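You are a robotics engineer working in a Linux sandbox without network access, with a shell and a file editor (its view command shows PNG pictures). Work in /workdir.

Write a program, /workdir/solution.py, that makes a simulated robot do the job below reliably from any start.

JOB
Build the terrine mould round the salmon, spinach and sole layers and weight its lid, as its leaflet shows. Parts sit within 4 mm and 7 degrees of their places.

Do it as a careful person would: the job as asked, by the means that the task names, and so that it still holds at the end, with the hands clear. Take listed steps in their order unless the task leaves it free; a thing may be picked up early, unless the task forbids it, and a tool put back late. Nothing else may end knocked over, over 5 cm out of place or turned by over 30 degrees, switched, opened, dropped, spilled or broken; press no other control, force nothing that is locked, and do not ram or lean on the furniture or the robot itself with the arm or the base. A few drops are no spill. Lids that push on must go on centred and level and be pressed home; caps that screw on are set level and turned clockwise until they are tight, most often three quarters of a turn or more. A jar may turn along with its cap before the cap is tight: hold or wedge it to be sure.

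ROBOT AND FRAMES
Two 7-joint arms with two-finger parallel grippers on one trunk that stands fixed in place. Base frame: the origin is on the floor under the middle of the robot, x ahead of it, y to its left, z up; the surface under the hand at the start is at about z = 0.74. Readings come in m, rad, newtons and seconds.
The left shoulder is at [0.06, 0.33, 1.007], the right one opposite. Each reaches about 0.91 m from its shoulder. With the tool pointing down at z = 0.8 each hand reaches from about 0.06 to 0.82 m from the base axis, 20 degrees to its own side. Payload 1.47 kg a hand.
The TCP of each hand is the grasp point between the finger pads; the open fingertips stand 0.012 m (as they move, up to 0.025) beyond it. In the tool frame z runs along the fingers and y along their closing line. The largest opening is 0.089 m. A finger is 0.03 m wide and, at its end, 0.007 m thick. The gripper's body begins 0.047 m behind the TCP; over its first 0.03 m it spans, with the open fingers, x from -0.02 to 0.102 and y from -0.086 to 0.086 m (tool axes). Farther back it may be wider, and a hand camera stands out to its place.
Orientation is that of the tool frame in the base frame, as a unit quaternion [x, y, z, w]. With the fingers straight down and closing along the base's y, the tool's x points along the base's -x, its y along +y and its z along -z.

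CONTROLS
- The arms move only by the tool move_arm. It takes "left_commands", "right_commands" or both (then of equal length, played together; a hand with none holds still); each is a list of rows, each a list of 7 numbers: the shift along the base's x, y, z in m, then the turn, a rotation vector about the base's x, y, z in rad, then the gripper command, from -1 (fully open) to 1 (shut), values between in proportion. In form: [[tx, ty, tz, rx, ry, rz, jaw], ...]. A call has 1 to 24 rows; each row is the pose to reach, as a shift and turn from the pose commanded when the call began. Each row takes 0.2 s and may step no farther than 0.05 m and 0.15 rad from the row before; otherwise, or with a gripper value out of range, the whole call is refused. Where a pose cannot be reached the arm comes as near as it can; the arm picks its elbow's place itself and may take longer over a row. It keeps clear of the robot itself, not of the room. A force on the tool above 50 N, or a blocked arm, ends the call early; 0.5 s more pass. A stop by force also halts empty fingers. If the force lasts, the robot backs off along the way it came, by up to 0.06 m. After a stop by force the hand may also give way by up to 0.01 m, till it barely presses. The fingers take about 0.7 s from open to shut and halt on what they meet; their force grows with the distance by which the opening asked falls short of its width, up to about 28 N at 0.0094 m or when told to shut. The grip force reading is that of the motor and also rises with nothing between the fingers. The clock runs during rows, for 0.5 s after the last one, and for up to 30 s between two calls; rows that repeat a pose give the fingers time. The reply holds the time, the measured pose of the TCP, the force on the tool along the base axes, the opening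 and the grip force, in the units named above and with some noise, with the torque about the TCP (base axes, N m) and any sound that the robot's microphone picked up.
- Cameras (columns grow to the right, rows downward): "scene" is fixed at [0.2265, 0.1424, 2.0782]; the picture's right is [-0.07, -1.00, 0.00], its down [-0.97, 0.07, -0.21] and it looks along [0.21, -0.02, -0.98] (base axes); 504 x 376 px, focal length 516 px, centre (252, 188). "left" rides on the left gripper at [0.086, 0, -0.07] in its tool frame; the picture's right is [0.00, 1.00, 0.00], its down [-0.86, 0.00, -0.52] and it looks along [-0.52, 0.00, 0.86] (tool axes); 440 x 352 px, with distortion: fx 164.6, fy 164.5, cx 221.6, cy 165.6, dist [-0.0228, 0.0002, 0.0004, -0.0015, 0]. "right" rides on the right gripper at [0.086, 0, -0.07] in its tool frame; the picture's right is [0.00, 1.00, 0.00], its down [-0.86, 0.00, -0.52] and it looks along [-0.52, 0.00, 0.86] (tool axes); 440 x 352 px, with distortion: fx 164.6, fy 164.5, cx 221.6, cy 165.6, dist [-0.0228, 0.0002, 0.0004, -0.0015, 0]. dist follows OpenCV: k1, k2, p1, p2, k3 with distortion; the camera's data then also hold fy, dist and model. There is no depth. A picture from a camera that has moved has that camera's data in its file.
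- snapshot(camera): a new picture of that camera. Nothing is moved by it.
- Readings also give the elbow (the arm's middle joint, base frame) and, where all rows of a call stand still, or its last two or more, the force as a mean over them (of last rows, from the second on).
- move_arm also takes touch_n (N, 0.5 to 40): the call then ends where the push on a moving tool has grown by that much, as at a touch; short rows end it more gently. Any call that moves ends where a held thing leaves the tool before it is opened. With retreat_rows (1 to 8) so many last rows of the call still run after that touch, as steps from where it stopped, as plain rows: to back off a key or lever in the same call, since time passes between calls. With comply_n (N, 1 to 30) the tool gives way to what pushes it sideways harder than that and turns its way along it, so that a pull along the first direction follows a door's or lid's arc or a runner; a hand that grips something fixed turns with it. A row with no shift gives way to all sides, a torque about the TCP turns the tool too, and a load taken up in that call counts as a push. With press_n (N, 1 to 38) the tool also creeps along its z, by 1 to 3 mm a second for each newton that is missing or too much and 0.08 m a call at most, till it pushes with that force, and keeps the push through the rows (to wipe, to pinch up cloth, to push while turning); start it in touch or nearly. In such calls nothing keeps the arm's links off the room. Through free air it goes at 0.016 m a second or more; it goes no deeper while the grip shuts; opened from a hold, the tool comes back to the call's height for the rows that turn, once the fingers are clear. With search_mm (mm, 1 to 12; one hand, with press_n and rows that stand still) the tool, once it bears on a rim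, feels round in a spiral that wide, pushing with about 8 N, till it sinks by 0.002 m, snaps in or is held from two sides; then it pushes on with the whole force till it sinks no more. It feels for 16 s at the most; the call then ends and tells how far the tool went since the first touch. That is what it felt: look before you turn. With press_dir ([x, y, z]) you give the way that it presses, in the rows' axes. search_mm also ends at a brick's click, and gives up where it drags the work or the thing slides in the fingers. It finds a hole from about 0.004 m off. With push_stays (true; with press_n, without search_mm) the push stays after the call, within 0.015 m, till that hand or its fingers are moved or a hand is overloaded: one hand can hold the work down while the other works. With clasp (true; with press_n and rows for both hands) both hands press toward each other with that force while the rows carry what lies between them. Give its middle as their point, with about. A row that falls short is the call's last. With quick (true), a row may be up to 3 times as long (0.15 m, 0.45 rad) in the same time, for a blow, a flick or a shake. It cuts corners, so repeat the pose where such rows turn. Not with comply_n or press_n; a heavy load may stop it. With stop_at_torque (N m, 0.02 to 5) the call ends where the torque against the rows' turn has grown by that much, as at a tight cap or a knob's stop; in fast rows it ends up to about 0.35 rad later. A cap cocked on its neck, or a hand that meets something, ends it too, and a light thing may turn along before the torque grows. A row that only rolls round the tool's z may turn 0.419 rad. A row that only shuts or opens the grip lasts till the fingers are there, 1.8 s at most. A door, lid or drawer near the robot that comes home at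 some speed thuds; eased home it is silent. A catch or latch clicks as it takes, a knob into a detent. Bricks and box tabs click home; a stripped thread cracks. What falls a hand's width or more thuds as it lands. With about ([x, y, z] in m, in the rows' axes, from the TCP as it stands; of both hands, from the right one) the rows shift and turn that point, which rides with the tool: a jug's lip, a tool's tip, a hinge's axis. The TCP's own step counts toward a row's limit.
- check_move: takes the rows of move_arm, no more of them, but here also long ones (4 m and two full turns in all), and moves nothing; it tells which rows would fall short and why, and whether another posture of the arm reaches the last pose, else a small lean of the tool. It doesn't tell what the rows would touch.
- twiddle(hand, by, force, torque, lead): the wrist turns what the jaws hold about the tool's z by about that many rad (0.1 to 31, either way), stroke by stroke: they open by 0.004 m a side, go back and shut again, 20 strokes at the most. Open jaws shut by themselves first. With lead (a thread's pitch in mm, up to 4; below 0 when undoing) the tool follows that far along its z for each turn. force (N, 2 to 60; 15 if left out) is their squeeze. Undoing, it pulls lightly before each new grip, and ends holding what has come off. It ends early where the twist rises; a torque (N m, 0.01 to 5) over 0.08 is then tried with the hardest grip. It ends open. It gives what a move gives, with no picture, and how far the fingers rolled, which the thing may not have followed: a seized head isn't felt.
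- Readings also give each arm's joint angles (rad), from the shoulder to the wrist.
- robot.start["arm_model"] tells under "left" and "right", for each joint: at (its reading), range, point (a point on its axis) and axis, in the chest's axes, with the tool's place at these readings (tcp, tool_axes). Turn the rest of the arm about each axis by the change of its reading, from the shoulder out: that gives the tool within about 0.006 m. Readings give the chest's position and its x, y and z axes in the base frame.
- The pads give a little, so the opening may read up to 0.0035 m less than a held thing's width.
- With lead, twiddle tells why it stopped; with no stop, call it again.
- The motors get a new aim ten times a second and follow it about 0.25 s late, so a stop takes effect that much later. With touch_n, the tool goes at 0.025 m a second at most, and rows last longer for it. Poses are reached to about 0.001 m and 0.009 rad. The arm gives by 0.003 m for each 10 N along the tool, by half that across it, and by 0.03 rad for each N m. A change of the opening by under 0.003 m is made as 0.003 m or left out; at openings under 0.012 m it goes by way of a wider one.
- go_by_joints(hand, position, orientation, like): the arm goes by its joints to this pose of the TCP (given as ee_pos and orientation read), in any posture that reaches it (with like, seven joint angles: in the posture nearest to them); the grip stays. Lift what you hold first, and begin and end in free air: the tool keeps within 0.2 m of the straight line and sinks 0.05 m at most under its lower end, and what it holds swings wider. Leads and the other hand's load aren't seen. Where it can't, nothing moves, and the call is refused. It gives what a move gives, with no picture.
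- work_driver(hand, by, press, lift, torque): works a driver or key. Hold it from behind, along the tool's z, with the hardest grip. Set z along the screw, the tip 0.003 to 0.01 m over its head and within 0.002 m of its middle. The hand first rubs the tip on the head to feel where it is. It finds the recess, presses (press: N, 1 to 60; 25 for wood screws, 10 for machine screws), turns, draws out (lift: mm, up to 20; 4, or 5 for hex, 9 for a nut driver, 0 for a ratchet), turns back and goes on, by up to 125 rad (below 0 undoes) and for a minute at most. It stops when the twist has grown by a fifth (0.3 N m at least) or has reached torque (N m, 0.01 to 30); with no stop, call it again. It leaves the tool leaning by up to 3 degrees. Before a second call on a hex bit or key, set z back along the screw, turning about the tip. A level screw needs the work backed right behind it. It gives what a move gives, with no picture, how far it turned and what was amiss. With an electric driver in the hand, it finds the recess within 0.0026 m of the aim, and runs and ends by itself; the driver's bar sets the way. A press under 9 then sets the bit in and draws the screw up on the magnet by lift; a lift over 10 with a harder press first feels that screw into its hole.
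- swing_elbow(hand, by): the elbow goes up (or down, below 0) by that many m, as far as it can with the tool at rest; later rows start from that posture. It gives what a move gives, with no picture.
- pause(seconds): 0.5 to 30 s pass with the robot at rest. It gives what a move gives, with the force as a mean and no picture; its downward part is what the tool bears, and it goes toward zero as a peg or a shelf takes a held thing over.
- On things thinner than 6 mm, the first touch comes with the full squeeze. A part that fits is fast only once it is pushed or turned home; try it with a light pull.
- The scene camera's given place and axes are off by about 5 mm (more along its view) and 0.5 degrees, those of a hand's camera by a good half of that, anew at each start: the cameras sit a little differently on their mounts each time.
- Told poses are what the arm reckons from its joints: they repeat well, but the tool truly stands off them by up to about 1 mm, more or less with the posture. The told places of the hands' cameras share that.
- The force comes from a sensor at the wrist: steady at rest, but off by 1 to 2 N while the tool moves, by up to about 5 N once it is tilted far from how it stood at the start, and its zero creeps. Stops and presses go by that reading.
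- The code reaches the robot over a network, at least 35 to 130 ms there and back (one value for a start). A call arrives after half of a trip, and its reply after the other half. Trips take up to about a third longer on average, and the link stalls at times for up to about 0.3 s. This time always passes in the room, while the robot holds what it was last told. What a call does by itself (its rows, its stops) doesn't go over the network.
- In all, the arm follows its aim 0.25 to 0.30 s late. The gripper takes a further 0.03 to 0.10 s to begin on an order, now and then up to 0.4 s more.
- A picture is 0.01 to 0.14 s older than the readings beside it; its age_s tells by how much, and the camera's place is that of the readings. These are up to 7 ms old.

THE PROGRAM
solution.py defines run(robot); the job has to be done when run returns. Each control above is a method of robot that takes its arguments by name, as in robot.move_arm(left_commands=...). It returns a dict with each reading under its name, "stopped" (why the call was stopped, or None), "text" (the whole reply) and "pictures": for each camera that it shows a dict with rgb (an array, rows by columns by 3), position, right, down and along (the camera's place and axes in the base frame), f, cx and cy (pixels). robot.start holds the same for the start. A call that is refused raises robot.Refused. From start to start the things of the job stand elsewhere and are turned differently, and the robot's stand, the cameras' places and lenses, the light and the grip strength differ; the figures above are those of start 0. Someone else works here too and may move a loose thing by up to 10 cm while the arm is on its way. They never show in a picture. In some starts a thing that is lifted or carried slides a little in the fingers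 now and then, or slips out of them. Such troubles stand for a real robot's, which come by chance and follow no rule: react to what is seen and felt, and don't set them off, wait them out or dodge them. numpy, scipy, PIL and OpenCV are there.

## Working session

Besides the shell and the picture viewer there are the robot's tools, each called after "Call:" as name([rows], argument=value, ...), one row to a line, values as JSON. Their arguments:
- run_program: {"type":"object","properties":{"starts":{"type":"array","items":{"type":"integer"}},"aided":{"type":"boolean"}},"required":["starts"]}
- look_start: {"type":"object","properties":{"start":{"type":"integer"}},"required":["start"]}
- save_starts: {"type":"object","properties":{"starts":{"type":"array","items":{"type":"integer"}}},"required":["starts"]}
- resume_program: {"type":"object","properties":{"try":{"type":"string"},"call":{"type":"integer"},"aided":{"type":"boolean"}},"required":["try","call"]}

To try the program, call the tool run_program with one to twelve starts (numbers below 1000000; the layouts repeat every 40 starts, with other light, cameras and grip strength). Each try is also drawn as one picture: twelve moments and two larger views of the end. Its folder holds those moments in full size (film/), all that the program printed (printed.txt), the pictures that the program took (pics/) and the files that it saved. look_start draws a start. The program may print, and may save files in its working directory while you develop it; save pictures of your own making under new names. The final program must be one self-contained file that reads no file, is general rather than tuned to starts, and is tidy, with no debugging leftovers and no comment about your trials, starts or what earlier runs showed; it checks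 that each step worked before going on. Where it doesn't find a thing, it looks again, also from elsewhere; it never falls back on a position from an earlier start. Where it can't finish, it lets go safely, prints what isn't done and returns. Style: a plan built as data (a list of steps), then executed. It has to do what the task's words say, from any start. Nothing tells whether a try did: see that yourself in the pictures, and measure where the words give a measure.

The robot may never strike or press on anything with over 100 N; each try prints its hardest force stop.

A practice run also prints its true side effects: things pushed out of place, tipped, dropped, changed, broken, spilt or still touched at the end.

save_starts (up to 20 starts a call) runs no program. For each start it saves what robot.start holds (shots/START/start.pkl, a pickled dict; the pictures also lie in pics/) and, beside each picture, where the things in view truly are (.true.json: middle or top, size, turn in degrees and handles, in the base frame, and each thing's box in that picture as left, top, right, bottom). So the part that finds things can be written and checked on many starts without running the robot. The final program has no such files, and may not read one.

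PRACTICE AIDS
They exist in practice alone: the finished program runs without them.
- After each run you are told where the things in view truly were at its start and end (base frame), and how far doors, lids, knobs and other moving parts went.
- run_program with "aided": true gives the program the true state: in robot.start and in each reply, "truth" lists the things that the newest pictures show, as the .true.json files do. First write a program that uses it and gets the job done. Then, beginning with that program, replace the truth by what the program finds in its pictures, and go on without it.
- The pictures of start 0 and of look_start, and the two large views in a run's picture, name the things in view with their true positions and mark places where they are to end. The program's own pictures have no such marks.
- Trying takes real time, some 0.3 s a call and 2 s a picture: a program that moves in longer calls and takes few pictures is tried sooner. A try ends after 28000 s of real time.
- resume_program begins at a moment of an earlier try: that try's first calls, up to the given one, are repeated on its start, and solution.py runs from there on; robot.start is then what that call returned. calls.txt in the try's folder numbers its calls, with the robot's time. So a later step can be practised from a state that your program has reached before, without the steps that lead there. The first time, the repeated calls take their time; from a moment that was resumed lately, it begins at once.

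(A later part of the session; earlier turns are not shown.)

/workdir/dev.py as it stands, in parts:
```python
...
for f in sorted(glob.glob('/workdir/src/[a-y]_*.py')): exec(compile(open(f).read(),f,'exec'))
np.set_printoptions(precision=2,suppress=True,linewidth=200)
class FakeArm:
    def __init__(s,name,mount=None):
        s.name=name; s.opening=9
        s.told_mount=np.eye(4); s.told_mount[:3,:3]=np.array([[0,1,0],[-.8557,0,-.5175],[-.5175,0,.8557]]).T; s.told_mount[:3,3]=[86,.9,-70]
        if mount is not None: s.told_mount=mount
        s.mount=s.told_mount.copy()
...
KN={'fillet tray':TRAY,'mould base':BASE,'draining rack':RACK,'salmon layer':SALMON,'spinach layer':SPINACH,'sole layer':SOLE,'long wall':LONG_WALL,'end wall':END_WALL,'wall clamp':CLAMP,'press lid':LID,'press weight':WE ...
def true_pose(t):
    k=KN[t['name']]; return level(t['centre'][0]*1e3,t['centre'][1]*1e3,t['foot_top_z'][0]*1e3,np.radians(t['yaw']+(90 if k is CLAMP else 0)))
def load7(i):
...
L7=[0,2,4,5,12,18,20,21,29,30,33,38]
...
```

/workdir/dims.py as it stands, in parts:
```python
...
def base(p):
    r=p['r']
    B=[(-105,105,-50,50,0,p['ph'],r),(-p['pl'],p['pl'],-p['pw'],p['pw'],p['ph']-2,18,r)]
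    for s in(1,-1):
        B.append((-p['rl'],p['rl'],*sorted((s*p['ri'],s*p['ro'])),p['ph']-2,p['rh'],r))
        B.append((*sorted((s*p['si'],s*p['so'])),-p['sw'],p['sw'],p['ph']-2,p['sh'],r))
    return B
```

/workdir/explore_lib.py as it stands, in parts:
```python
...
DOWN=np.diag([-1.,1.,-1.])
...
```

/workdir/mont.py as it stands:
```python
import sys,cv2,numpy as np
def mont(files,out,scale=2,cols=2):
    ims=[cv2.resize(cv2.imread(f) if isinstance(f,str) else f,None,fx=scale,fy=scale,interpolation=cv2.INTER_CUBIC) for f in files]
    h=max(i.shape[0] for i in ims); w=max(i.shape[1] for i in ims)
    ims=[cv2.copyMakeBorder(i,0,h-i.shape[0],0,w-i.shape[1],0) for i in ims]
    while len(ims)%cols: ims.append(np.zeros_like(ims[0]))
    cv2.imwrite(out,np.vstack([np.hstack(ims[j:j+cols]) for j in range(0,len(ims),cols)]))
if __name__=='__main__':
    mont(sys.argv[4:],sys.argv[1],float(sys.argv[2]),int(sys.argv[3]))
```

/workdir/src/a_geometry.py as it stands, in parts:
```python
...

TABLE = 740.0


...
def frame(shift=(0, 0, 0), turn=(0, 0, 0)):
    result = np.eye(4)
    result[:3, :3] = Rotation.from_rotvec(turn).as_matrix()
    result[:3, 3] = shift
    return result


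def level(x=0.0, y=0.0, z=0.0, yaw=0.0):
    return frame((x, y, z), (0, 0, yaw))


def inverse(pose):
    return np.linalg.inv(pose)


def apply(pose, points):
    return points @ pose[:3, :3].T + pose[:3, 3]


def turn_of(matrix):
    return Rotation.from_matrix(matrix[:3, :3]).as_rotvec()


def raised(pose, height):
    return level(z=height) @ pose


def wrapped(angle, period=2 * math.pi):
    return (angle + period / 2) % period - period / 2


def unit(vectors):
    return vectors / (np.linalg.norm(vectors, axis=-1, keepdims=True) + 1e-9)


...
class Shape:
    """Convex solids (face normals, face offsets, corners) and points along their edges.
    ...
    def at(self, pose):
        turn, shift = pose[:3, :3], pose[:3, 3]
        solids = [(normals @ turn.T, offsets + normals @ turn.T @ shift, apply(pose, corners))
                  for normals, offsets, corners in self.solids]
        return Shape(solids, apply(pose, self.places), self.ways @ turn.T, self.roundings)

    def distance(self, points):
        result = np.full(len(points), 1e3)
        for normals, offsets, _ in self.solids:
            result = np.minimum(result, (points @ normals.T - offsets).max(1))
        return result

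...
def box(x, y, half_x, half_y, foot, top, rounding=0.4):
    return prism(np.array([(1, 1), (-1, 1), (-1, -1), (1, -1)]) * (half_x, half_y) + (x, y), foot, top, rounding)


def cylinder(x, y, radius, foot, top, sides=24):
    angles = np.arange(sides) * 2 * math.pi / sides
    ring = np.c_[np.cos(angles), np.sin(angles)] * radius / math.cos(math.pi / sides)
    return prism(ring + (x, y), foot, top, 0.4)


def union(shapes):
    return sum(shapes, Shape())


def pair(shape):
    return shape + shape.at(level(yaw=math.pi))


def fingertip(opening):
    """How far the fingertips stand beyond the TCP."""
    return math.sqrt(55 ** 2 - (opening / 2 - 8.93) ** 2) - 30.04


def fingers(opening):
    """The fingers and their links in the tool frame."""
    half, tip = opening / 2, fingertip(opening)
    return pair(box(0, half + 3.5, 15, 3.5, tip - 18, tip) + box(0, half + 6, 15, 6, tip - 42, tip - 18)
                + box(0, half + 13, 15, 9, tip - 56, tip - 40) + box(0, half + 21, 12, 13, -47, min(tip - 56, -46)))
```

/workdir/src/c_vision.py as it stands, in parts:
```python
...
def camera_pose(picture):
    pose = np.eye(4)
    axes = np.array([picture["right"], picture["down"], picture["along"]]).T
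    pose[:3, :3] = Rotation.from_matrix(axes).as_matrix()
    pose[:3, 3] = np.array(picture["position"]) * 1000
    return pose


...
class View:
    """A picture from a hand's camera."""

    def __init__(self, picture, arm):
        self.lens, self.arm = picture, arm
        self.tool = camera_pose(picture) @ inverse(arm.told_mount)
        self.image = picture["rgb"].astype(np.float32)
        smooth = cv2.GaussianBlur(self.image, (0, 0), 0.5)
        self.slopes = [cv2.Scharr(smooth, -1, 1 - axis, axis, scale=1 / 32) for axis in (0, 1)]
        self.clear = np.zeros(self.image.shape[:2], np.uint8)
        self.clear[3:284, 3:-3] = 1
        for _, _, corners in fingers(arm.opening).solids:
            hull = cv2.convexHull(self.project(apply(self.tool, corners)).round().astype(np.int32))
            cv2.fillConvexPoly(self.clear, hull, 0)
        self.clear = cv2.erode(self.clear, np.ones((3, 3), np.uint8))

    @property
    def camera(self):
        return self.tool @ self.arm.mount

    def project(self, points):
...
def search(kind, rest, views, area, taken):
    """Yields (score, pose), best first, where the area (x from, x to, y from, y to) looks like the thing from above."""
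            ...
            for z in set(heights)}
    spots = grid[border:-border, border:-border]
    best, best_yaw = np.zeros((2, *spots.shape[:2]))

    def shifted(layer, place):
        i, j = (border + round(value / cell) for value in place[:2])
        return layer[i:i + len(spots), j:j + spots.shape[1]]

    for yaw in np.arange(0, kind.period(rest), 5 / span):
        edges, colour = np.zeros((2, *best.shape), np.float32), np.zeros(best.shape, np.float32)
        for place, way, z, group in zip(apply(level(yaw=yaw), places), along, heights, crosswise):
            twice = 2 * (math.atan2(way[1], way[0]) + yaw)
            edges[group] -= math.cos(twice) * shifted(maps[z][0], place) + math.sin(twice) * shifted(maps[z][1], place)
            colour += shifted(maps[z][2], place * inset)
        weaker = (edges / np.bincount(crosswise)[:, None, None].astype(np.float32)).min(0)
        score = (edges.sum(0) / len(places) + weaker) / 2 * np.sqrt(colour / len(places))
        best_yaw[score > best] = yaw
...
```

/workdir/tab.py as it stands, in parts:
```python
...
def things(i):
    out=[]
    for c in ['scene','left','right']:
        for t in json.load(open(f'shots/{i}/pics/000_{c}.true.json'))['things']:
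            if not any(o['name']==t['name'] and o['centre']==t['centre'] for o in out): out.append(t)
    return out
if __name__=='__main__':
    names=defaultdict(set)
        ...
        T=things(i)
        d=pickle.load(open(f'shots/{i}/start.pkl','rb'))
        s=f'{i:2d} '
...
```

View /workdir/v/a.png

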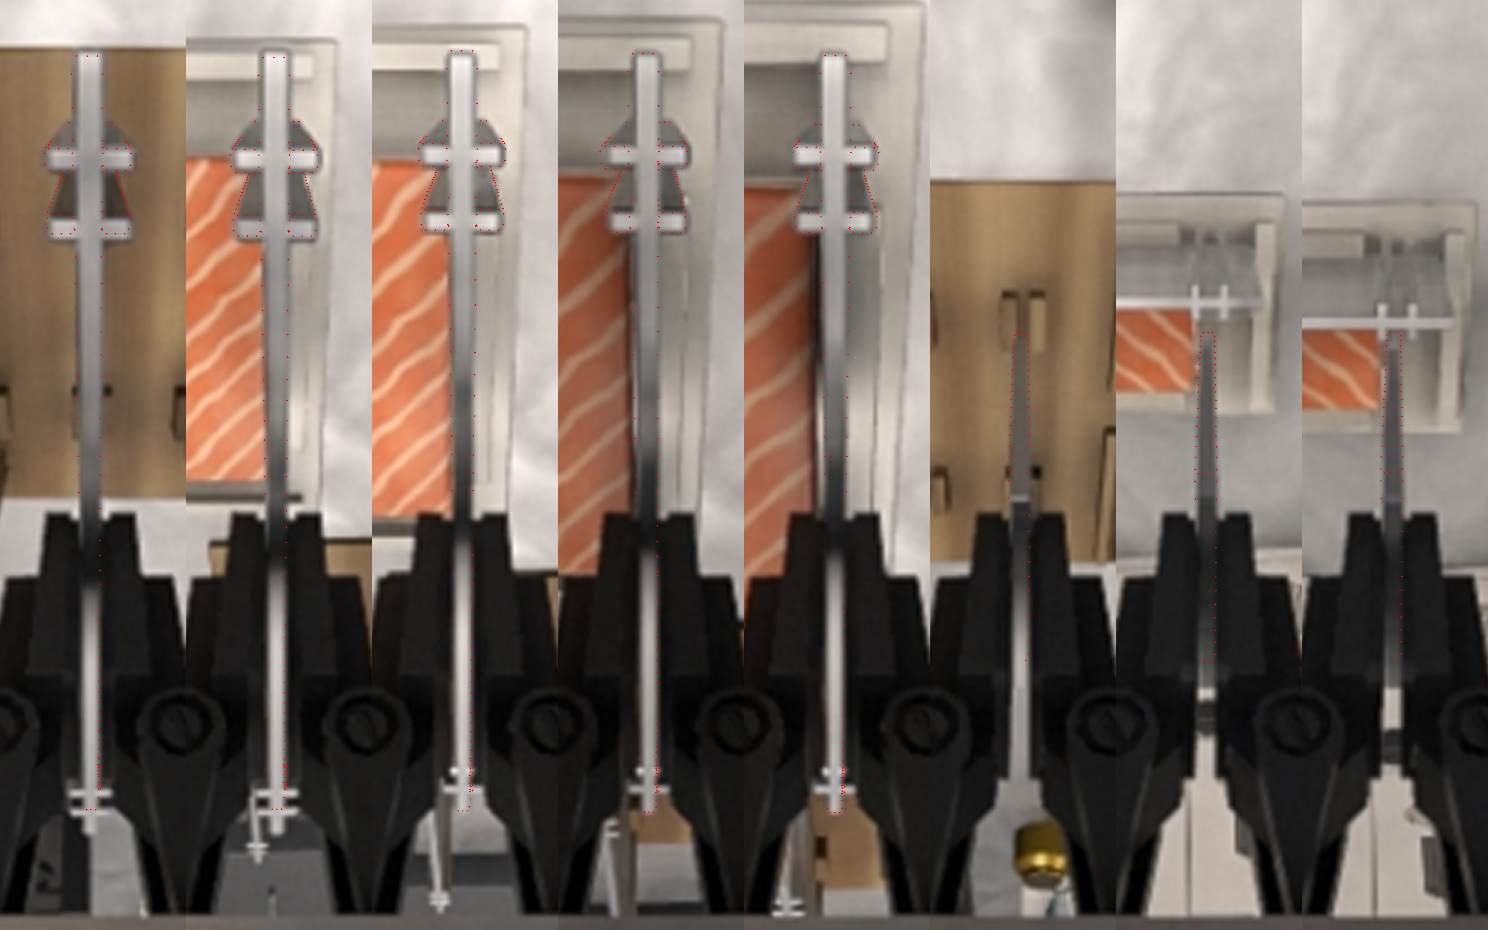

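```bash
cd /workdir && cat > src/b_parts.py <<'E'

# ---------------------------------------------------------------- the parts and the plan

@dataclass(frozen=True, eq=False)
class Hold:
    """A way to take a part between the pads."""
    face: np.ndarray      # on the part: top and middle of the gripped faces, z up, y along the closing line
    width: float
    depth: float          # how far the fingertips reach down from there
    room: float = 20.0    # how much wider the fingers are as they come
    squeeze: float = 0.0  # the opening asked
    cost: float = 0.0


@dataclass(frozen=True, eq=False)
class Kind:
    name: str
    shape: Shape          # the origin is the middle of its foot
    colour: tuple         # log of red/green, blue/green and brightness against the counter; then their spreads
    holds: tuple = ()
    foot: float = TABLE   # height of what it stands on at first
    turns: int = 2        # in how many turns about its z it looks the same
    sketch: Shape = None  # the edges to search for, where they differ from the shape's


def layer(name, colour):
    holds = tuple(Hold(level(z=17), 48, depth, 13, 44.5, cost) for depth, cost in ((14.5, 0), (10.5, 2)))
    return Kind(name, box(0, 0, 68, 24, 0, 17, rounding=2.5), colour, holds, TABLE + 4)


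CREAM, STEEL = (0, -0.03, 0.2, 0.06, 0.07, 0.25), (0, 0, 0.2, 0.08, 0.1, 0.6)
SALMON = layer("salmon layer", (0.36, -0.29, -0.15, 0.15, 0.13, 0.3))
SPINACH = layer("spinach layer", (-0.22, -0.37, -0.78, 0.12, 0.15, 0.35))
SOLE = layer("sole layer", CREAM)
BASE = Kind("base", box(0, 0, 105, 50, 0, 8) + box(0, 0, 68, 26.4, 8, 18) + pair(box(0, 36.5, 62, 4.5, 8, 18))
            + pair(box(96, 0, 4, 41, 8, 18)), CREAM)
LONG_WALL = Kind("long wall", box(0, 0, 91, 2, 0, 74) + pair(union(box(x, y, 1.5, 2, 0, 74) for x in (70.2, 78.8) for y in (-4, 4))),
                 STEEL, tuple(Hold(level(x, z=74), 4, 11, cost=abs(x) / 8) for x in (0, -25, 25, -45, 45)),
                 TABLE + 8, sketch=box(0, 0, 91, 2, 0, 74))
END_WALL = Kind("end wall", box(0, 0, 26, 2, 0, 74), STEEL, (Hold(level(z=74), 4, 11),), TABLE + 8)
CLAMP = Kind("clamp", box(0, 0, 39, 6, 24, 34, rounding=1.0) + pair(box(35.5, 0, 3.5, 2, 0, 24)),
             (-0.27, 0.38, -0.45, 0.14, 0.17, 0.35),
             (Hold(level(z=34), 12, 17), Hold(level(z=34), 12, 11, cost=2),
              *(Hold(frame((0, 6 * side, 29), (-side * math.pi / 2, 0, 0)) @ level(yaw=math.pi / 2), 78, 9.5, 10.8) for side in (1, -1))))
LID = Kind("lid", box(0, 0, 66.5, 25, 0, 10) + box(0, 0, 4, 15, 10, 38) + pair(cylinder(37.5, 0, 4, 10, 30, 12)), CREAM,
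           (Hold(level(z=38, yaw=math.pi / 2), 8, 21),))
WEIGHT = Kind("weight", cylinder(0, 0, 19, 0, 30), (0, 0.03, -1.1, 0.08, 0.08, 0.4),
              tuple(Hold(level(z=30, yaw=k * math.pi / 8), 38, 18, 16) for k in range(8)), turns=16)
RACK_SLOTS = ((LONG_WALL, level(0, 24, 8)), (LONG_WALL, level(0, 72, 8)), (END_WALL, level(45, -24, 8)), (END_WALL, level(-45, -24, 8)))
RACK = Kind("rack", box(0, 0, 100, 95, 0, 8) + box(0, -72, 88, 9, 8, 20), (0.18, -0.27, -0.5, 0.07, 0.09, 0.3), turns=1,
            sketch=box(0, 0, 100, 95, 0, 8) + union((kind.sketch or kind.shape).at(slot) for kind, slot in RACK_SLOTS))
TRAY = Kind("tray", box(0, 0, 90, 125, 0, 4) + pair(box(88, 0, 2, 125, 4, 9) + box(0, 123, 86, 2, 4, 9)),
            (-0.15, 0.25, -0.9, 0.15, 0.2, 0.4), sketch=box(0, 0, 90, 125, 0, 9))


@dataclass(frozen=True, eq=False)
class Step:
    kind: Kind
    places: tuple                  # on the base
    entries: tuple = ()            # heights over its place at which the part meets a narrow opening
    guides: Kind = None            # the parts that form that opening
    tolerance: tuple = (2.5, 2.5, 2.0, 0.05)   # along its x, y and z, and its turn
    berth: float = 0.0             # how far outward it keeps on its way to the last entry


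SQUARE = math.pi / 2
PLAN = [
    Step(SALMON, (level(z=18),), tolerance=(0.7, 1.2, 2.5, 0.02)),
    Step(SPINACH, (level(z=35),), tolerance=(0.7, 1.2, 2.5, 0.02)),
    Step(SOLE, (level(z=52),), tolerance=(0.7, 1.2, 2.5, 0.02)),
    Step(LONG_WALL, (level(0, 29.1, 8), level(0, -29.1, 8)), entries=(61, 10), berth=1.5),
    Step(END_WALL, (level(74.5, 0, 8, SQUARE), level(-74.5, 0, 8, SQUARE)), entries=(74,), guides=LONG_WALL),
    Step(CLAMP, (level(74.5, 0, 58, SQUARE), level(-74.5, 0, 58, SQUARE)), entries=(24,), guides=LONG_WALL),
    Step(LID, (level(z=69),), entries=(23, 13), guides=LONG_WALL),
    Step(WEIGHT, (level(37.5, 0, 79), level(-37.5, 0, 79)), entries=(20,), guides=LID),
]

E
python3 - <<'E'
s=open('/workdir/src/c_vision.py').read()
s=s.replace("for yaw in np.arange(0, kind.period(rest), 5 / span):","for yaw in np.arange(0, 2 * math.pi / (kind.turns if rest[2, 2] > 0.9 else 1), 5 / span):")
s=s.replace('''        self.tool = camera_pose(picture) @ inverse(arm.told_mount)
''','''        self.told = camera_pose(picture) @ inverse(arm.told_mount)
''')
s=s.replace('''        for _, _, corners in fingers(arm.opening).solids:
            hull = cv2.convexHull(self.project(apply(self.tool, corners)).round().astype(np.int32))
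            cv2.fillConvexPoly(self.clear, hull, 0)
        self.clear = cv2.erode(self.clear, np.ones((3, 3), np.uint8))
''','''        for _, _, corners in fingers(arm.opening).solids if masked else ():
            hull = cv2.convexHull(self.project(apply(self.tool, corners)).round().astype(np.int32))
            cv2.fillConvexPoly(self.clear, hull, 0)
        self.clear = cv2.erode(self.clear, np.ones((3, 3), np.uint8))

    @property
    def tool(self):
        return self.told @ self.arm.offset
''').replace("def __init__(self, picture, arm):","def __init__(self, picture, arm, masked=True):").replace("return self.tool @ self.arm.mount","return self.told @ self.arm.mount")
open('/workdir/src/c_vision.py','w').write(s)
s=open('/workdir/dev.py').read()
s=s.replace("s.name=name; s.opening=9","s.name=name; s.opening=9; s.offset=np.eye(4)")
open('/workdir/dev.py','w').write(s)
E
cat > src/d_arm.py <<'E'

# ---------------------------------------------------------------- the arms

class Trouble(Exception):
    pass


class Arm:
    def __init__(self, robot, name):
        self.robot, self.name, self.side = robot, name, 1 if name == "left" else -1
        self.shoulder = np.array(robot.start["chest position"]) * 1000 + (60, 330 * self.side, 0)
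        self.offset = np.eye(4)   # of the true fingers from the told TCP
        self.asked = 88.8
        self.read(robot.start)
        self.told_mount = inverse(self.told) @ camera_pose(robot.start["pictures"][name])
        self.mount = self.told_mount

    def read(self, reply):
        self.told = frame(np.array(reply[self.name + "_ee_pos"]) * 1000, Rotation.from_quat(reply[self.name + "_orientation"]).as_rotvec())
        self.opening = reply[self.name + "_grip_width"] * 1000
        self.squeeze = reply[self.name + "_gripper_force"]
        self.force = np.array(reply[self.name + "_contact_force"])
        self.reply = reply  # DEV

    @property
    def pose(self):
        return self.told @ self.offset

    def look(self, masked=True):
        return View(self.robot.snapshot(camera=self.name)["pictures"][self.name], self, masked)

    def wrist(self, pose):
        return pose[:3, 3] - 246.8 * pose[:3, 2] - self.shoulder

    def slack(self, pose):
        """How much farther the arm could stretch."""
        wrist, axis = self.wrist(pose), pose[:3, 2]
        return 649 - np.linalg.norm(wrist - 76 * unit(wrist - axis * (wrist @ axis)))

    def bearing(self, pose):
        x, y, _ = self.wrist(pose)
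        return math.atan2(y, x)

    def roll(self, pose):
        """The last joint's angle, counted from the camera facing the shoulder; it cannot pass through zero."""
        return self.side * (math.atan2(-pose[0, 1], pose[1, 1]) - self.bearing(pose)) % (2 * math.pi)

    def within_reach(self, pose):
        while self.slack(pose) < 1.5:
            pose = level(*-unit(self.wrist(pose)[:2])) @ pose
        return pose

    def over(self, x, y, z, roll, lean=0.0):
        """A pose that points down, with the fingers leaning away from the shoulder by so much."""
        bearing = math.atan2(y - self.shoulder[1], x - self.shoulder[0])
        return self.within_reach(level(x, y, z, bearing) @ frame(turn=(0, -lean, 0)) @ level(yaw=self.side * roll) @ DOWN)

    def play(self, poses, touch=None):
        """Goes through the poses. Returns whether a touch ended the move."""
        for first in range(0, len(poses), 20):
            goals = [pose @ inverse(self.offset) for pose in poses[first:first + 20]]
            rows = [[*(goal[:3, 3] - self.told[:3, 3]) / 1000, *turn_of(goal @ inverse(self.told)), 1 - self.asked / 44.4] for goal in goals]
            options = {self.name + "_commands": np.array(rows).tolist()} | ({"touch_n": touch} if touch else {})
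            reply = self.robot.move_arm(**options)
            self.read(reply)
            LOG('  move', self.name[0], len(rows), goals[-1][:3, 3], 'err', self.told[:3, 3] - goals[-1][:3, 3], turn_of(self.told @ inverse(goals[-1])) * 1e3, 'F', self.force, 'w %.1f/%.1f' % (self.opening, self.squeeze), 'q', np.array(reply[self.name + '_joint angles']), 't', reply['clock'], reply['stopped'] or '', [(k, v) for k, v in reply.items() if k not in self.robot.start and k not in ('truth', 'stopped') and 'mean' not in k] or '')  # DEV
            if reply["stopped"]:
                if touch and "touch" in reply["stopped"]:
                    return True
                raise Trouble(f"the {self.name} arm was stopped: {reply['stopped']}")
        return False

    def move(self, goal, stride=35.0, touch=None):
        """Goes straight to the goal, turning the way that the last joint allows."""
        start = self.pose
        swing = self.side * (self.roll(goal) - self.roll(start)) + self.bearing(goal) - self.bearing(start)
        lean = turn_of(level(yaw=-swing) @ goal @ inverse(start))
        shift = goal[:3, 3] - start[:3, 3]
        count = math.ceil(max(np.linalg.norm(shift) / stride, (abs(swing) + np.linalg.norm(lean)) / 0.12, 1))
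        poses = []
        for share in np.arange(1, count + 1) / count:
            pose = level(yaw=swing * share) @ frame(turn=lean * share) @ start
            pose[:3, 3] = start[:3, 3] + shift * share
            poses.append(self.within_reach(pose))
        return self.play(poses, touch)

    def rise(self, height, stride=25.0):
        if self.pose[2, 3] < height - 2:
            self.move(raised(self.pose, height - self.pose[2, 3]), stride)

    def travel(self, goal):
        """Takes the empty hand over everything to the goal, and the arm into its usual posture."""
        self.rise(HIGH)
        above = self.within_reach(raised(goal, max(HIGH - goal[2, 3], 0)))
        like = [-self.side * self.bearing(above), 0.2, 0, 1.9, 0, 1.2, self.roll(above) - math.pi]
        try:
            self.read(self.robot.go_by_joints(hand=self.name, position=(above[:3, 3] / 1000).tolist(),
                                              orientation=Rotation.from_matrix(above[:3, :3]).as_quat().tolist(), like=like))
            LOG('  joints', self.name[0], above[:3, 3], 'err', self.told[:3, 3] - above[:3, 3], 'q', np.array(self.reply[self.name + '_joint angles']), 't', self.reply['clock'], self.reply['stopped'] or '')  # DEV
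        except self.robot.Refused as refusal:
            LOG('  REFUSED', refusal)  # DEV
            self.move(above)
        if goal[2, 3] < HIGH:
            self.move(goal)

    def set_opening(self, opening):
        self.asked = min(opening, 88.8)
        self.play([self.pose] * 2)

    def park(self):
        if np.linalg.norm(self.pose[:3, 3] - (360, 460 * self.side, 1000)) > 20:
            self.travel(self.over(360, 460 * self.side, 1000, 0.6))

E
cat > src/e_grips.py <<'E'

# ---------------------------------------------------------------- choosing a grip

@dataclass(eq=False)
class Thing:
    kind: Kind
    pose: np.ndarray
    place: np.ndarray = None   # where it belongs on the base, once it is there

    @property
    def shape(self):
        return self.kind.shape.at(self.pose)


@dataclass(eq=False)
class Grip:
    cost: float
    arm: Arm
    hold: Hold
    tool: np.ndarray    # the tool's pose on the part
    flip: np.ndarray    # the part's turn on its place


def hand(opening):
    """The whole gripper with its camera and the wrist, in the tool frame."""
    return fingers(opening) + HAND_BODY


def tool_on(hold, flipped, tilt):
    """The tool's pose on the part, leaning about the closing line, with the pads' bearing centred on the faces."""
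    turn = level(yaw=math.pi * flipped) @ frame(turn=(0, tilt, 0)) @ DOWN
    pad = np.array(list(itertools.product(np.linspace(-15, 15, 31), [0], fingertip(hold.width) - np.arange(30))))
    pad = apply(turn, pad)
    height = -hold.depth - pad[:, 2].min()
    return hold.face @ level(-pad[pad[:, 2] + height < 0, 0].mean(), 0, height) @ turn


def reach_cost(arm, pose, lift):
    slack = min(arm.slack(pose), arm.slack(raised(pose, lift)))
    if slack < 3 or not 0.35 < arm.roll(pose) < 2 * math.pi - 0.35 or pose[2, 2] > -0.55:
        return math.inf
    return max(25 - slack, 0) / 8 + 4 * math.acos(-max(pose[2, 2], -1)) ** 1.5


def crowding_cost(gripper, pose, things):
    """Grows as the gripper nears the counter, the things on it, or the leaflet that leans behind them."""
    gripper = gripper.at(pose)
    corners = np.vstack([solid[2] for solid in gripper.solids])
    near = union(thing.shape for thing in things if np.linalg.norm(thing.pose[:2, 3] - pose[:2, 3]) < 300)
    gaps = [min(part.distance(near.places).min(initial=1e3), near.distance(np.vstack([solid[2] for solid in part.solids])).min())
            for part in (Shape(gripper.solids[:-2]), Shape(gripper.solids[-2:]))]
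    if gaps[0] < 0.8 or gaps[1] < 3 or corners[:, 2].min() < TABLE + 1:
        return math.inf
    back = max([pose[0, 3]] + [thing.pose[0, 3] for thing in things if abs(thing.pose[1, 3] - pose[1, 3]) < 150])
    beyond = (corners[:, 0] - 0.7 * (corners[:, 2] - TABLE)).max() - back
    return max(5 - gaps[0], 0) / 3 + max(15 - gaps[1], 0) / 4 + max(beyond - 20, 0) / 5


def choose_grip(arms, thing, seat, lift, others):
    """The best way to take the thing as it lies and to bring it down on the seat from that height; or None."""
    options = []
    for hold, flipped, tilt in itertools.product(thing.kind.holds, (0, 1), np.radians(np.arange(-55, 56, 5))):
        if (thing.pose @ hold.face)[2, 2] < 0.9:
            continue
        tool = tool_on(hold, flipped, tilt)
        for arm in arms:
            cost = hold.cost + reach_cost(arm, thing.pose @ tool, 50)
            for k in range(thing.kind.turns if cost < math.inf else 0):
                flip = level(yaw=2 * math.pi * k / thing.kind.turns)
                options.append(Grip(cost + reach_cost(arm, seat @ flip @ tool, lift), arm, hold, tool, flip))
    best, known, grippers = None, {}, {}
    for grip in sorted(options, key=lambda option: option.cost):
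        if grip.cost >= (best.cost if best else math.inf):
            break
        for pose, opening in ((thing.pose, grip.hold.width + grip.hold.room), (seat @ grip.flip, grip.hold.width + 12)):
            key = (pose @ grip.tool).round(2).tobytes()
            if key not in known:
                gripper = grippers.get(opening) or grippers.setdefault(opening, hand(min(opening, 88.8)))
                itself = gripper.at(grip.tool).distance(thing.kind.shape.places).min()
                known[key] = crowding_cost(gripper, pose @ grip.tool, others) if itself > 3 else math.inf
            grip.cost += known[key]
        if grip.cost < (best.cost if best else math.inf):
            best = grip
    return best

E
python3 - <<'E'
s=open('/workdir/src/a_geometry.py').read()
s=s.replace("TABLE = 740.0\n","TABLE = 740.0   # height of the counter\nHIGH = 945.0    # an empty hand travels at this height\nDOWN = np.diag([-1.0, 1.0, -1.0, 1.0])\n")
s+="\nHAND_BODY = box(41, 0, 61, 86, -110, -47) + box(0, 0, 45, 55, -260, -77)\n\n"
open('/workdir/src/a_geometry.py','w').write(s)
E
cat > t5.py <<'E'
from dev import *
import tab
class R: pass
def mk(i):
    r=R(); r.start=pickle.load(open(f'shots/{i}/start.pkl','rb')); return [Arm(r,'left'),Arm(r,'right')]
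def layout(i):
    T=load7(i)[2] if i in L7 else tab.things(i)
    out=[]
    for t in T:
        if t['name'] in KN:
            p=true_pose(t)
            if t['tilt']>50: p=level(*p[:2,3],746,np.radians(-152+90))@frame(turn=(math.pi/2,0,0))@level(z=-17)
            if t['tilt']==6: p=raised(p,4)
            out.append(Thing(KN[t['name']],p))
    return out
if __name__=='__main__':
  for i in map(int,sys.argv[1:]):
    arms=mk(i); things=layout(i); base=[t for t in things if t.kind is BASE][0]; t0=time.time(); line=f'{i:2d} '
    for st in PLAN:
        ts=[t for t in things if t.kind is st.kind]
        if len(ts)<len(st.places): line+='? |'; continue
        res=[]
        for perm in itertools.permutations(st.places):
            gs=[choose_grip(arms,t,base.pose@p,max(st.entries,default=0)+14,[o for o in things if o is not t]) for t,p in zip(ts,perm)]
            res.append((sum(g.cost if g else 99 for g in gs),gs,perm))
        _,gs,perm=min(res,key=lambda r:r[0])
        for t,g,p in zip(ts,gs,perm):
            if g:
                tp=t.pose@g.tool; line+=f"{g.arm.name[0]}{np.degrees(np.arcsin(tp[2,0])):.0f}"+(f"o{g.hold.face[0,3]:.0f}" if g.hold.face[0,3] else '')+(f"({g.cost:.0f})" if g.cost>5 else '')+' '
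            else: line+='NONE '
            t.pose=base.pose@p
        line+='|'
    print(line.replace('-0 ','0 '),round(time.time()-t0),flush=True)
E
export OMP_NUM_THREADS=1; (python3 t5.py $(seq 0 19) > o1 & python3 t5.py $(seq 20 39) > o2; wait); cat o1 o2
```

```text
 0 l0 |r-10 |l0 |l0 l0 |l0 l0 |l0 l5 |l0 |l5 l15 | 9
 1 r-5 |r0 |r0 |r0 l-5 |r0 r0 |r0 l0 |r0 |l-5 r10 | 4
 2 r0 |r0 |r0 |r10 r15 |r55(11) r0 |l-25 r45(9) |r10 |r15 r-5 | 3
 3 l0 |r0 |l0 |l0 l0 |l0 l0 |l-10 l0 |l0 |l5 r0 | 6
 4 r0 |r0 |r0 |r25 l-10 |l-5 r5 |r0 r0 |l25 |r-10 r0 | 4
 5 r0 |r-5 |r0 |l0 l0 |l0 l0 |l5 l0 |l0 |l10 r5 | 9
 6 r0 |r0 |r0 |l0 l0 |l0 l0 |l0 r0 |l0 |l0 r0 | 4
 7 r0 |r0 |r0 |r10 l-15 |r10 r0 |r0 r0 |r0 |r5 r15 | 4
 8 r0 |r-5 |r0 |l0 l0 |l0 l-5 |r0 r25(9) |l0 |r20 r0 | 5
 9 r0 |r0 |l0 |l0 l0 |l0 l0 |l5 l0 |r0 |l15 r-5 | 10
10 l0 |l-10 |l0 |l0 l0 |l0 l0 |l0 l0 |l0 |l0 l15 | 7
11 r0 |r0 |r0 |r0 l0 |r0 l0 |r0 l0 |l0 |r10 l-5 | 6
12 r0 |r5 |r0 |r15 l5 |l0 r0 |l0 r10 |r0 |r20 r15 | 4
13 r0 |r0 |r0 |l-5 l0 |l0 r5 |l-5 r0 |l0 |l15 r-10 | 4
14 r0 |r0 |r0 |l0 l0 |l0 r15 |l15 r15 |l0 |l0 r-5 | 6
15 r0 |r-5 |r0 |l-5 l0 |l0 l0 |l0 l15 |l0 |l15 l0 | 6
16 r0 |r0 |r0 |l-25 l-5 |l0 r0 |l0 r0 |r0 |r0 r15 | 4
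17 l0 |r-5 |l0 |l0 l0 |l0 l0 |l0 l0 |r0 |l10 l5 | 9
18 r0 |r0 |l0 |l0 l0 |l0 l0 |l0 l0 |l0 |r5 l15 | 7
19 r0 |r5 |l0 |l0 l0 |l0 l0 |l0 l0 |l0 |l15 r0 | 7
20 r0 |r0 |r0 |l-15 l0 |l-15 l0 |l0 r10 |l-5 |l15 l25 | 4
21 r-5 |r5 |r-10 |r50o25(13) l0 |l5 l5 |l0 r0 |l0 |l20 r35 | 4
22 r0 |r0 |r0 |l0 l0 |l0 l0 |l0 l-10 |l0 |l15 r-10 | 5
23 l0 |l0 |l0 |l0 l0 |l0 l0 |r0 l0 |l0 |l0 l15 | 7
24 r0 |r-5 |r-5 |l-5 l0 |l-5 l0 |l0 r0 |r0 |r25 l15 | 4
25 r0 |r0 |r0 |l-15 l0 |l-10 l0 |r0 l0 |l0 |l10 l20 | 5
26 r10 |r-10 |r-10 |l-20 l0 |l-15 l0 |r0 l0 |r-10 |l10 l15 | 4
27 l0 |r0 |l0 |l0 l0 |l0 l0 |l0 l0 |l0 |l0 l15 | 7
28 l0 |r-5 |l0 |l0 l0 |l0 l0 |l15 l0 |r0 |l0 r0 | 5
29 r0 |r0 |r0 |l0 l0 |l0 l0 |l0 l5 |l0 |r0 r20 | 7
30 r0 |r0 |r0 |l-15 l0 |l-15 l0 |r45(6) l25 |r0 |r10 l0 | 5
31 r0 |r10 |r0 |l0 l0 |l0 r0 |l0 r0 |l0 |l5 r15 | 6
32 r0 |r0 |r0 |l0 l0 |r0 l0 |r0 r0 |l0 |r15 l-10 | 8
33 r0 |r0 |r0 |r10 l20 |r10 r0 |l0 r0 |r0 |l-15 r15 | 4
34 r0 |r5 |l0 |l0 l0 |l0 l0 |l0 l0 |r0 |l-10 l5 | 9
35 r0 |r5 |r5 |l0 l0 |r0 l0 |r0 l0 |l0 |r0 l0 | 5
36 r0 |r-5 |r-15 |l0 l0 |l-5 l0 |r0 l0 |l0 |l-20 r10 | 5
37 r0 |r0 |r0 |l0 l0 |l-5 l0 |r0 l0 |l0 |r15 r20 | 5
38 r-5 |r0 |r0 |l0 l0 |r0 l0 |l0 r0 |l0 |r0 r0 | 4
39 r0 |r0 |r0 |r40(6) l-20 |l-10 r10 |r0 r0 |r0 |r15 r0 | 5
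```

```bash
cd /workdir && cat > src/f_job.py <<'E'

# ---------------------------------------------------------------- the job

COUNTER = (240, 880, -460, 500)
SURVEY = ((380, 220, 0.5, 0.0), (550, 200, 0.5, 0.0), (660, 150, math.pi, 0.4))   # x, y to the arm's side, roll, lean
NUDGES = ((0, 0), (0, 0), (0.7, 0), (-0.7, 0), (0, 0.7), (0, -0.7), (1.5, 0), (-1.5, 0), (0, 1.4), (0, -1.4))


def heading(pose):
    return math.atan2(pose[1, 0], pose[0, 0])


def square(centre, half):
    return centre[0] - half, centre[0] + half, centre[1] - half, centre[1] + half


def resting_spread(kind, shift):
    """How far a thing may be from where it was seen. A clamp may stand with one leg on something."""
    height, tilt = (2.5, 0.06) if kind is CLAMP else (0.4, 0.003)
    return shift, shift, height, tilt, tilt, 1e-4 if kind is WEIGHT else shift / np.ptp(kind.shape.places[:, 0]) * 2


def misfit(thing, seat):
    """How far the thing is from the seat: along the seat's x, y and z, and its turn."""
    error = inverse(seat) @ thing.pose
    yaw = 0.0 if thing.kind is WEIGHT else wrapped(heading(error), math.pi)
    return np.array([*error[:3, 3], math.hypot(yaw, math.acos(min(error[2, 2], 1)))])


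class Job:
    def __init__(self, robot):
        self.arms = [Arm(robot, name) for name in ("left", "right")]
        self.things = []
        self.base = None

    def every(self, kind):
        return [thing for thing in self.things if thing.kind is kind]

    def besides(self, *things):
        return [other for other in self.things if other not in things]

    def screen(self, *things):
        """What may hide these things."""
        return union(other.shape for other in self.besides(*things) if other.kind not in (RACK, TRAY))

    def use(self, arm):
        for other in self.arms:
            if other is not arm:
                other.park()

    # ------------------------------------------------------------ finding things

    def survey(self):
        views = []
        for arm in self.arms:
            self.use(arm)
            for x, y, roll, lean in SURVEY:
                arm.travel(arm.over(x, y * arm.side, 985, roll, lean))
                views.append(arm.look())
        return views

    def look_around(self, arm, spot, height):
        self.use(arm)
        views = []
        for roll in (0.6, 2.4, 4.2):
            pose = arm.over(*spot[:2], height, roll)
            pose = level(*unit(arm.wrist(pose)[:2]) * min(arm.slack(pose) - 35, 0)) @ pose
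            (arm.move if views else arm.travel)(pose)
            views.append(arm.look())
        return views

    def locate(self, thing, views, area, rests):
        """Sets the thing's pose to the best match in the area. Returns how good that is."""
        kind, screen, matches = thing.kind, self.screen(thing), [(0.0, thing.pose)]
        for rest in rests:
            for score, pose in itertools.islice(search(kind, rest, views, area, screen), 3):
                if kind.holds and score > matches[0][0]:
                    pose, share = fit(kind.shape, pose, views, screen, resting_spread(kind, 3))
                    LOG('  candidate', kind.name, pose[:3, 3], round(score, 2), round(share, 2))  # DEV
                    score *= share
                matches.append((score, pose))
                matches.sort(key=lambda match: -match[0])
        score, thing.pose = matches[0]
        LOG('locate', kind.name, thing.pose[:3, 3], round(np.degrees(heading(thing.pose))), round(score, 2))  # DEV
        return score

    def rests(self, kind):
        rests = [level(z=kind.foot)]
        if kind is CLAMP:
            rests.append(level(z=TABLE + 6) @ frame(turn=(SQUARE, 0, 0)) @ level(z=-17))
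        return rests

    def calibrate(self, arm):
        """Corrects where the camera and the fingers sit on the hand, from pictures of the base."""
        views = self.look_around(arm, self.base.pose[:3, 3], 885)
        arm.mount = arm.told_mount
        self.base.pose, share = fit(BASE.shape, self.base.pose, views, Shape(), (5, 5, 0.3, 0.002, 0.002, 0.04),
                                    mount_spread=(2.5, 2.5, 4, 0.005, 0.005, 0.004))
        view = arm.look(masked=False)
        pose, seen = fit(Shape() + fingers(arm.opening, links=False), view.told, [view], Shape(), (0.5, 1.5, 0.5, 1e-4, 1e-4, 1e-4), view.told)
        arm.offset = level(y=(inverse(view.told) @ pose)[1, 3])
        LOG('calibrate', arm.name, self.base.pose[:3, 3], round(share, 2), (inverse(arm.told_mount) @ arm.mount)[:3, 3], turn_of(inverse(arm.told_mount) @ arm.mount) * 1e3, 'fingers', (inverse(view.told) @ pose)[:3, 3], round(seen, 2))  # DEV
        return share > 0.45

    def take_stock(self):
        self.base = Thing(BASE, level(z=TABLE), level())
        self.things = [self.base]
        for _ in range(3):
            views = self.survey()
            self.locate(self.base, views, COUNTER, self.rests(BASE))
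            if all(self.calibrate(arm) for arm in self.arms[::-1]):
                break
        else:
            raise Trouble("the base was not found")
        for kind in (TRAY, SALMON, SPINACH, SOLE, RACK, CLAMP, CLAMP, WEIGHT, WEIGHT, LID):
            thing = Thing(kind, level(z=TABLE))
            area = square(self.every(TRAY)[0].pose[:2, 3], 110) if kind in (SALMON, SPINACH, SOLE) else COUNTER
            self.locate(thing, views, area, self.rests(kind))
            self.things.append(thing)
            if kind is RACK:
                self.things += [Thing(wall, thing.pose @ slot) for wall, slot in RACK_SLOTS]

    def find_again(self, thing, doubts):
        """Looks round the place where the thing was last seen and, if that fails, over the whole counter."""
        spot = thing.pose[:3, 3]
        if doubts < 2:
            arm = min(self.arms, key=lambda arm: np.linalg.norm(spot - arm.shoulder))
            arm.set_opening(88.8)
            if self.locate(thing, self.look_around(arm, spot, HIGH), square(spot, 140), self.rests(thing.kind)) > 0.1:
                return
        if self.locate(thing, self.survey(), COUNTER, self.rests(thing.kind)) < 0.06:
            raise Trouble(f"the {thing.kind.name} was not found")

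    def sight(self, thing, view, shift):
        """Corrects a loose thing's pose from a near picture. Returns whether it is there."""
        pose, share = fit(thing.kind.shape, thing.pose, [view], self.screen(thing), resting_spread(thing.kind, shift))
        LOG('sight', thing.kind.name, pose[:3, 3], pose[:3, 3] - thing.pose[:3, 3], turn_of(pose @ inverse(thing.pose)) * 1e3, round(share, 2))  # DEV
        if share > 0.4:
            thing.pose = pose
        return share > 0.4

    def sight_mould(self, view, shift, ignored=()):
        """Corrects the pose of the base with all that is built on it. Returns whether it is there."""
        built = [thing for thing in self.things if thing.place is not None]
        before = self.base.pose
        shape = union(thing.shape for thing in built).at(inverse(before))
        pose, share = fit(shape, level(*before[:2, 3], TABLE, heading(before)), [view], self.screen(*built, *ignored),
                          (shift, shift, 0.6, 0.002, 0.002, shift / 150))
        LOG('mould', pose[:3, 3], (inverse(before) @ pose)[:3, 3], turn_of(inverse(before) @ pose) * 1e3, round(share, 2))  # DEV
        for thing in built if share > 0.35 else ():
            thing.pose = pose @ inverse(before) @ thing.pose
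        return share > 0.35

    def sight_load(self, thing, grip, view):
        """Corrects where the thing sits in the fingers: it may have slid down."""
        thing.pose = view.tool @ inverse(grip.tool)
        pivot = level(*apply(view.tool, np.array([0, 0, 17.0])), math.atan2(-view.tool[0, 1], view.tool[1, 1]))
        screen = self.screen(thing)
        wide, wide_share = fit(thing.kind.shape, thing.pose, [view], screen, (2, 0.5, 5, 0.003, 0.03, 0.003), pivot)  # DEV
        pose = thing.pose
        for spread in ((0.2, 0.3, 5, 0.002, 0.002, 0.002), (0.4, 0.3, 0.7, 0.003, 0.005, 0.003)):
            pose, share = fit(thing.kind.shape, pose, [view], screen, spread, pivot)
        LOG('load', thing.kind.name, *[x for p, s in ((pose, share), (wide, wide_share)) for x in ((inverse(pivot) @ p @ inverse(thing.pose) @ pivot)[:3, 3], turn_of(inverse(pivot) @ p @ inverse(thing.pose) @ pivot) * 1e3, round(s, 2))])  # DEV
        thing.pose = pose
        return inverse(pose) @ view.tool

    # ------------------------------------------------------------ handling things

    def choose(self, step):
        """The next part of the step, its place and its grip, such that the other part can follow."""
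        loose = [thing for thing in self.every(step.kind) if thing.place is None]
        free = [place for place in step.places if not any(thing.place is place for thing in self.things)]
        lift = max(step.entries, default=0) + 14
        plans = [[(thing, place, choose_grip(self.arms, thing, self.base.pose @ place, lift, self.besides(thing)))
                  for thing, place in zip(loose, places)] for places in itertools.permutations(free)]
        plan = min(plans, key=lambda moves: sum(grip.cost if grip else 1e3 for _, _, grip in moves))
        thing, place, grip = min(plan, key=lambda move: move[2].cost if move[2] else 1e3)
        if grip is None:
            raise Trouble(f"no grip takes the {step.kind.name} to its place")
        LOG('\nCHOOSE', thing.kind.name, thing.pose[:3, 3], place[:3, 3], grip.arm.name, 'cost %.1f' % grip.cost, 'tilt %.0f' % np.degrees(np.arcsin((thing.pose @ grip.tool)[2, 0])), 'depth', grip.hold.depth)  # DEV
        return thing, place, grip

    def pick(self, thing, grip):
        """Takes hold of the thing. Returns False if it is not where it was."""
        arm, hold, planned = grip.arm, grip.hold, thing.pose
        self.use(arm)
        arm.set_opening(hold.width + hold.room)
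        arm.travel(raised(planned @ grip.tool, 75))
        if not self.sight(thing, arm.look(), 4):
            return False
        arm.move(raised(thing.pose @ grip.tool, hold.depth + 6), 15)
        if not self.sight(thing, arm.look(), 1.5):
            return False
        for height in (hold.depth + 2, 3, 0):
            if arm.move(raised(thing.pose @ grip.tool, height), 2.5, touch=3):
                raise Trouble(f"the fingers met something beside the {thing.kind.name}")
        slip = inverse(arm.pose @ inverse(grip.tool) @ hold.face) @ thing.pose @ hold.face
        grip.tool = hold.face @ inverse(frame(slip[:3, 3] * (1, 0, 1), turn_of(slip) * (0, 1, 0))) @ inverse(hold.face) @ grip.tool
        arm.set_opening(hold.squeeze)
        self.check_hold(thing, grip)
        self.sight_load(thing, grip, arm.look())  # DEV
        return True

    def check_hold(self, thing, grip):
        if abs(grip.arm.opening - grip.hold.width + 0.8) > 2.2 or grip.arm.squeeze < 2:
            raise Trouble(f"the {thing.kind.name} is not in the fingers")

    def carry(self, thing, grip, goal):
        """Takes the thing over what is on its way, to above the goal."""
        arm = grip.arm
        way = np.linspace(arm.pose[:2, 3], goal[:2, 3], 20)
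        places = union(other.shape for other in self.besides(thing)).places
        passed = np.linalg.norm(places[:, None, :2] - way, axis=2).min(1) < 125
        load = (hand(arm.opening) + thing.kind.shape.at(inverse(grip.tool))).places
        hang = max((pose[2, 3] - apply(pose, load)[:, 2]).max() for pose in (arm.pose, goal))
        height = max(places[passed, 2].max(initial=TABLE) + hang + 22, goal[2, 3], arm.pose[2, 3] + 25)
        arm.move(raised(arm.pose, 20), 7)
        self.check_hold(thing, grip)
        arm.rise(height)
        arm.move(raised(goal, height - goal[2, 3]), 30)
        self.check_hold(thing, grip)

    def aim(self, thing, grip, step, place, shift):
        """From one picture of both, the seat on the mould and the tool's pose on the held thing."""
        view = grip.arm.look()
        tool = self.sight_load(thing, grip, view)
        if not self.sight_mould(view, shift):
            raise Trouble("the mould is not where it was")
        mouth = np.array([0, 0, max(step.entries, default=0.0)])
        strays = [np.zeros(3)]
        for guide in self.every(step.guides):
            guide.pose, share = fit(guide.kind.shape, guide.pose, [view], self.screen(guide), (0.5, 0.5, 0.2, 0.002, 0.002, 0.003))
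            flip = level(yaw=round(heading(inverse(self.base.pose @ guide.place) @ guide.pose) / math.pi) * math.pi)
            strays.append(apply(guide.pose @ flip @ inverse(guide.place) @ place, mouth) - apply(self.base.pose @ place, mouth))
            LOG('guide', misfit(guide, self.base.pose @ guide.place) * (1, 1, 1, 1e3), round(share, 2))  # DEV
        stray = np.mean(strays[1:] or strays, axis=0)
        return level(*stray[:2]) @ self.base.pose @ place, tool

    def insert(self, thing, grip, step, place):
        """Brings the held thing down through each narrow opening till it stands on its seat."""
        arm, entries = grip.arm, step.entries or (0,)
        seat, tool = self.base.pose @ place, grip.tool

        def lower(height, stride, shift=(0, 0)):
            touched = arm.move(seat @ level(*shift, height) @ grip.flip @ tool, stride, touch=2.5)
            self.check_hold(thing, grip)
            return touched

        def height():
            return (inverse(seat) @ arm.pose @ inverse(tool))[2, 3]

        self.carry(thing, grip, raised(seat @ grip.flip @ tool, entries[0] + 22))
        arm.move(raised(seat @ grip.flip @ tool, entries[0] + 22), 15)
        seat, tool = self.aim(thing, grip, step, place, 3)
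        for entry in entries:
            berth = np.array([0, math.copysign(step.berth, place[1, 3]) * (entry != entries[-1])])
            for nudge in NUDGES:
                lower(entry + 6, 4, berth + nudge)
                seat, tool = self.aim(thing, grip, step, place, 1)
                lower(entry + 3, 1.5, berth + nudge)
                touched = lower(entry + 1, 0.7, berth + nudge) or lower(entry - 4, 0.7, berth + nudge)
                LOG('entry', entry, nudge, touched, 'height %.1f' % height())  # DEV
                if not touched or not entry:
                    break
            else:
                raise Trouble(f"the {thing.kind.name} does not go in")
            after = entries[entries.index(entry) + 1] + 6 if entry != entries[-1] else 3
            if entry and height() > after + 1:
                touched = lower(after, 3, berth)
        if not touched:
            touched = lower(-4, 0.7)
        LOG('seat', touched, 'height %.1f' % height())  # DEV
        thing.pose = arm.pose @ inverse(tool)

    def let_go(self, grip):
        grip.arm.set_opening(grip.hold.width + 12)
        grip.arm.move(raised(grip.arm.pose, 25), 8)
        grip.arm.move(raised(grip.arm.pose, 35), 20)

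    def inspect(self, thing, grip, step, place):
        """Whether the thing sits in its place now that the fingers are off it."""
        view = grip.arm.look()
        thing.pose = level(*thing.pose[:2, 3], TABLE + place[2, 3], heading(thing.pose))
        self.sight_mould(view, 1)
        there = self.sight(thing, view, 1.5)
        error = misfit(thing, self.base.pose @ place)
        LOG('INSPECT', thing.kind.name, there, error * (1, 1, 1, 1e3))  # DEV
        return there and all(abs(error) < step.tolerance)

    def do(self, step):
        doubts = 0
        for _ in range(6):
            thing, place, grip = self.choose(step)
            if not self.pick(thing, grip):
                self.find_again(thing, doubts)
                doubts += 1
                continue
            self.insert(thing, grip, step, place)
            self.let_go(grip)
            if self.inspect(thing, grip, step, place) or True:
                thing.place = place
            if all(other.place is not None for other in self.every(step.kind)):
                return
        raise Trouble(f"the {step.kind.name} is not in its place")


def run(robot):
    job = Job(robot)
    try:
        job.take_stock()
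        for step in PLAN:
            job.do(step)
    except Trouble as trouble:
        print("Not done:", trouble)
        LOG('TROUBLE', trouble)  # DEV
        return
    for arm in job.arms:
        arm.park()
    print("The mould is built.")
E
python3 - <<'E'
s=open('/workdir/src/a_geometry.py').read()
a=s.index("def fingers("); b=s.index("\nHAND_BODY")
s=s[:a]+'''def fingers(opening, links=True):
    """The fingers in the tool frame."""
    half, tip = opening / 2, fingertip(opening)
    shape = box(0, half + 3.5, 15, 3.5, tip - 18, tip) + box(0, half + 6, 15, 6, tip - 42, tip - 18)
    if links:
        shape += box(0, half + 13, 15, 9, tip - 56, tip - 40) + box(0, half + 21, 12, 13, -47, min(tip - 56, -46))
    return pair(shape)

'''+s[b:]
open('/workdir/src/a_geometry.py','w').write(s)
E
cat > src/z_dev.py <<'E'


# ---- development only
import pickle as _pickle, traceback as _tb, time as _time
np.set_printoptions(precision=1, suppress=True, linewidth=250)
_log = None
def LOG(*a):
    global _log
    if _log is None: _log = open('log.txt', 'w')
    print(*a, file=_log, flush=True)
_views, _fits = [], []
_fit = fit
def fit(shape, pose, views, others, spread, pivot=None, mount_spread=None):
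    before = [(v.arm.mount.copy(), v.arm.offset.copy()) for v in views]
    r = _fit(shape, pose, views, others, spread, pivot, mount_spread)
    import sys
    _fits.append(dict(who=sys._getframe(1).f_code.co_name, shape=(shape.solids, shape.places.astype('f4'), shape.ways.astype('f4'), shape.roundings.astype('f4')), pose=pose, views=[v.id for v in views], arms=before, others=others.solids, spread=spread, pivot=pivot, mount_spread=mount_spread, result=r))
    return r
_look = Arm.look
def _look2(self, masked=True):
    v = _look(self, masked); v.id = len(_views)
    _views.append(dict(picture=v.lens, name=self.name, opening=self.opening, told_mount=self.told_mount, masked=masked, mount=self.mount, offset=self.offset))
    LOG('  look', v.id, 'fit#', len(_fits))
    return v
Arm.look = _look2
_run = run
def run(robot):
    t0 = _time.process_time()
    try:
        _run(robot)
    except Exception:
        LOG(_tb.format_exc()); print(_tb.format_exc()[-600:])
    LOG('cpu', round(_time.process_time() - t0))
    _pickle.dump((_views, _fits), open('rec.pkl', 'wb'))
E
cat > build.py <<'E'
import glob,sys
final=len(sys.argv)>1
s=''.join(open(f).read() for f in sorted(glob.glob('/workdir/src/[a-y]_*.py')))
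if final: s=''.join(l for l in s.splitlines(True) if not l.rstrip().endswith('# DEV'))
else: s+=open('/workdir/src/z_dev.py').read()
compile(s,'solution.py','exec')
open('/workdir/solution.py','w').write(s); print(len(s.splitlines()),'lines')
E
sed -i 's/^np.set_printoptions/LOG=lambda *a:None\nnp.set_printoptions/' dev.py; python3 build.py
```

```text
987 lines
```

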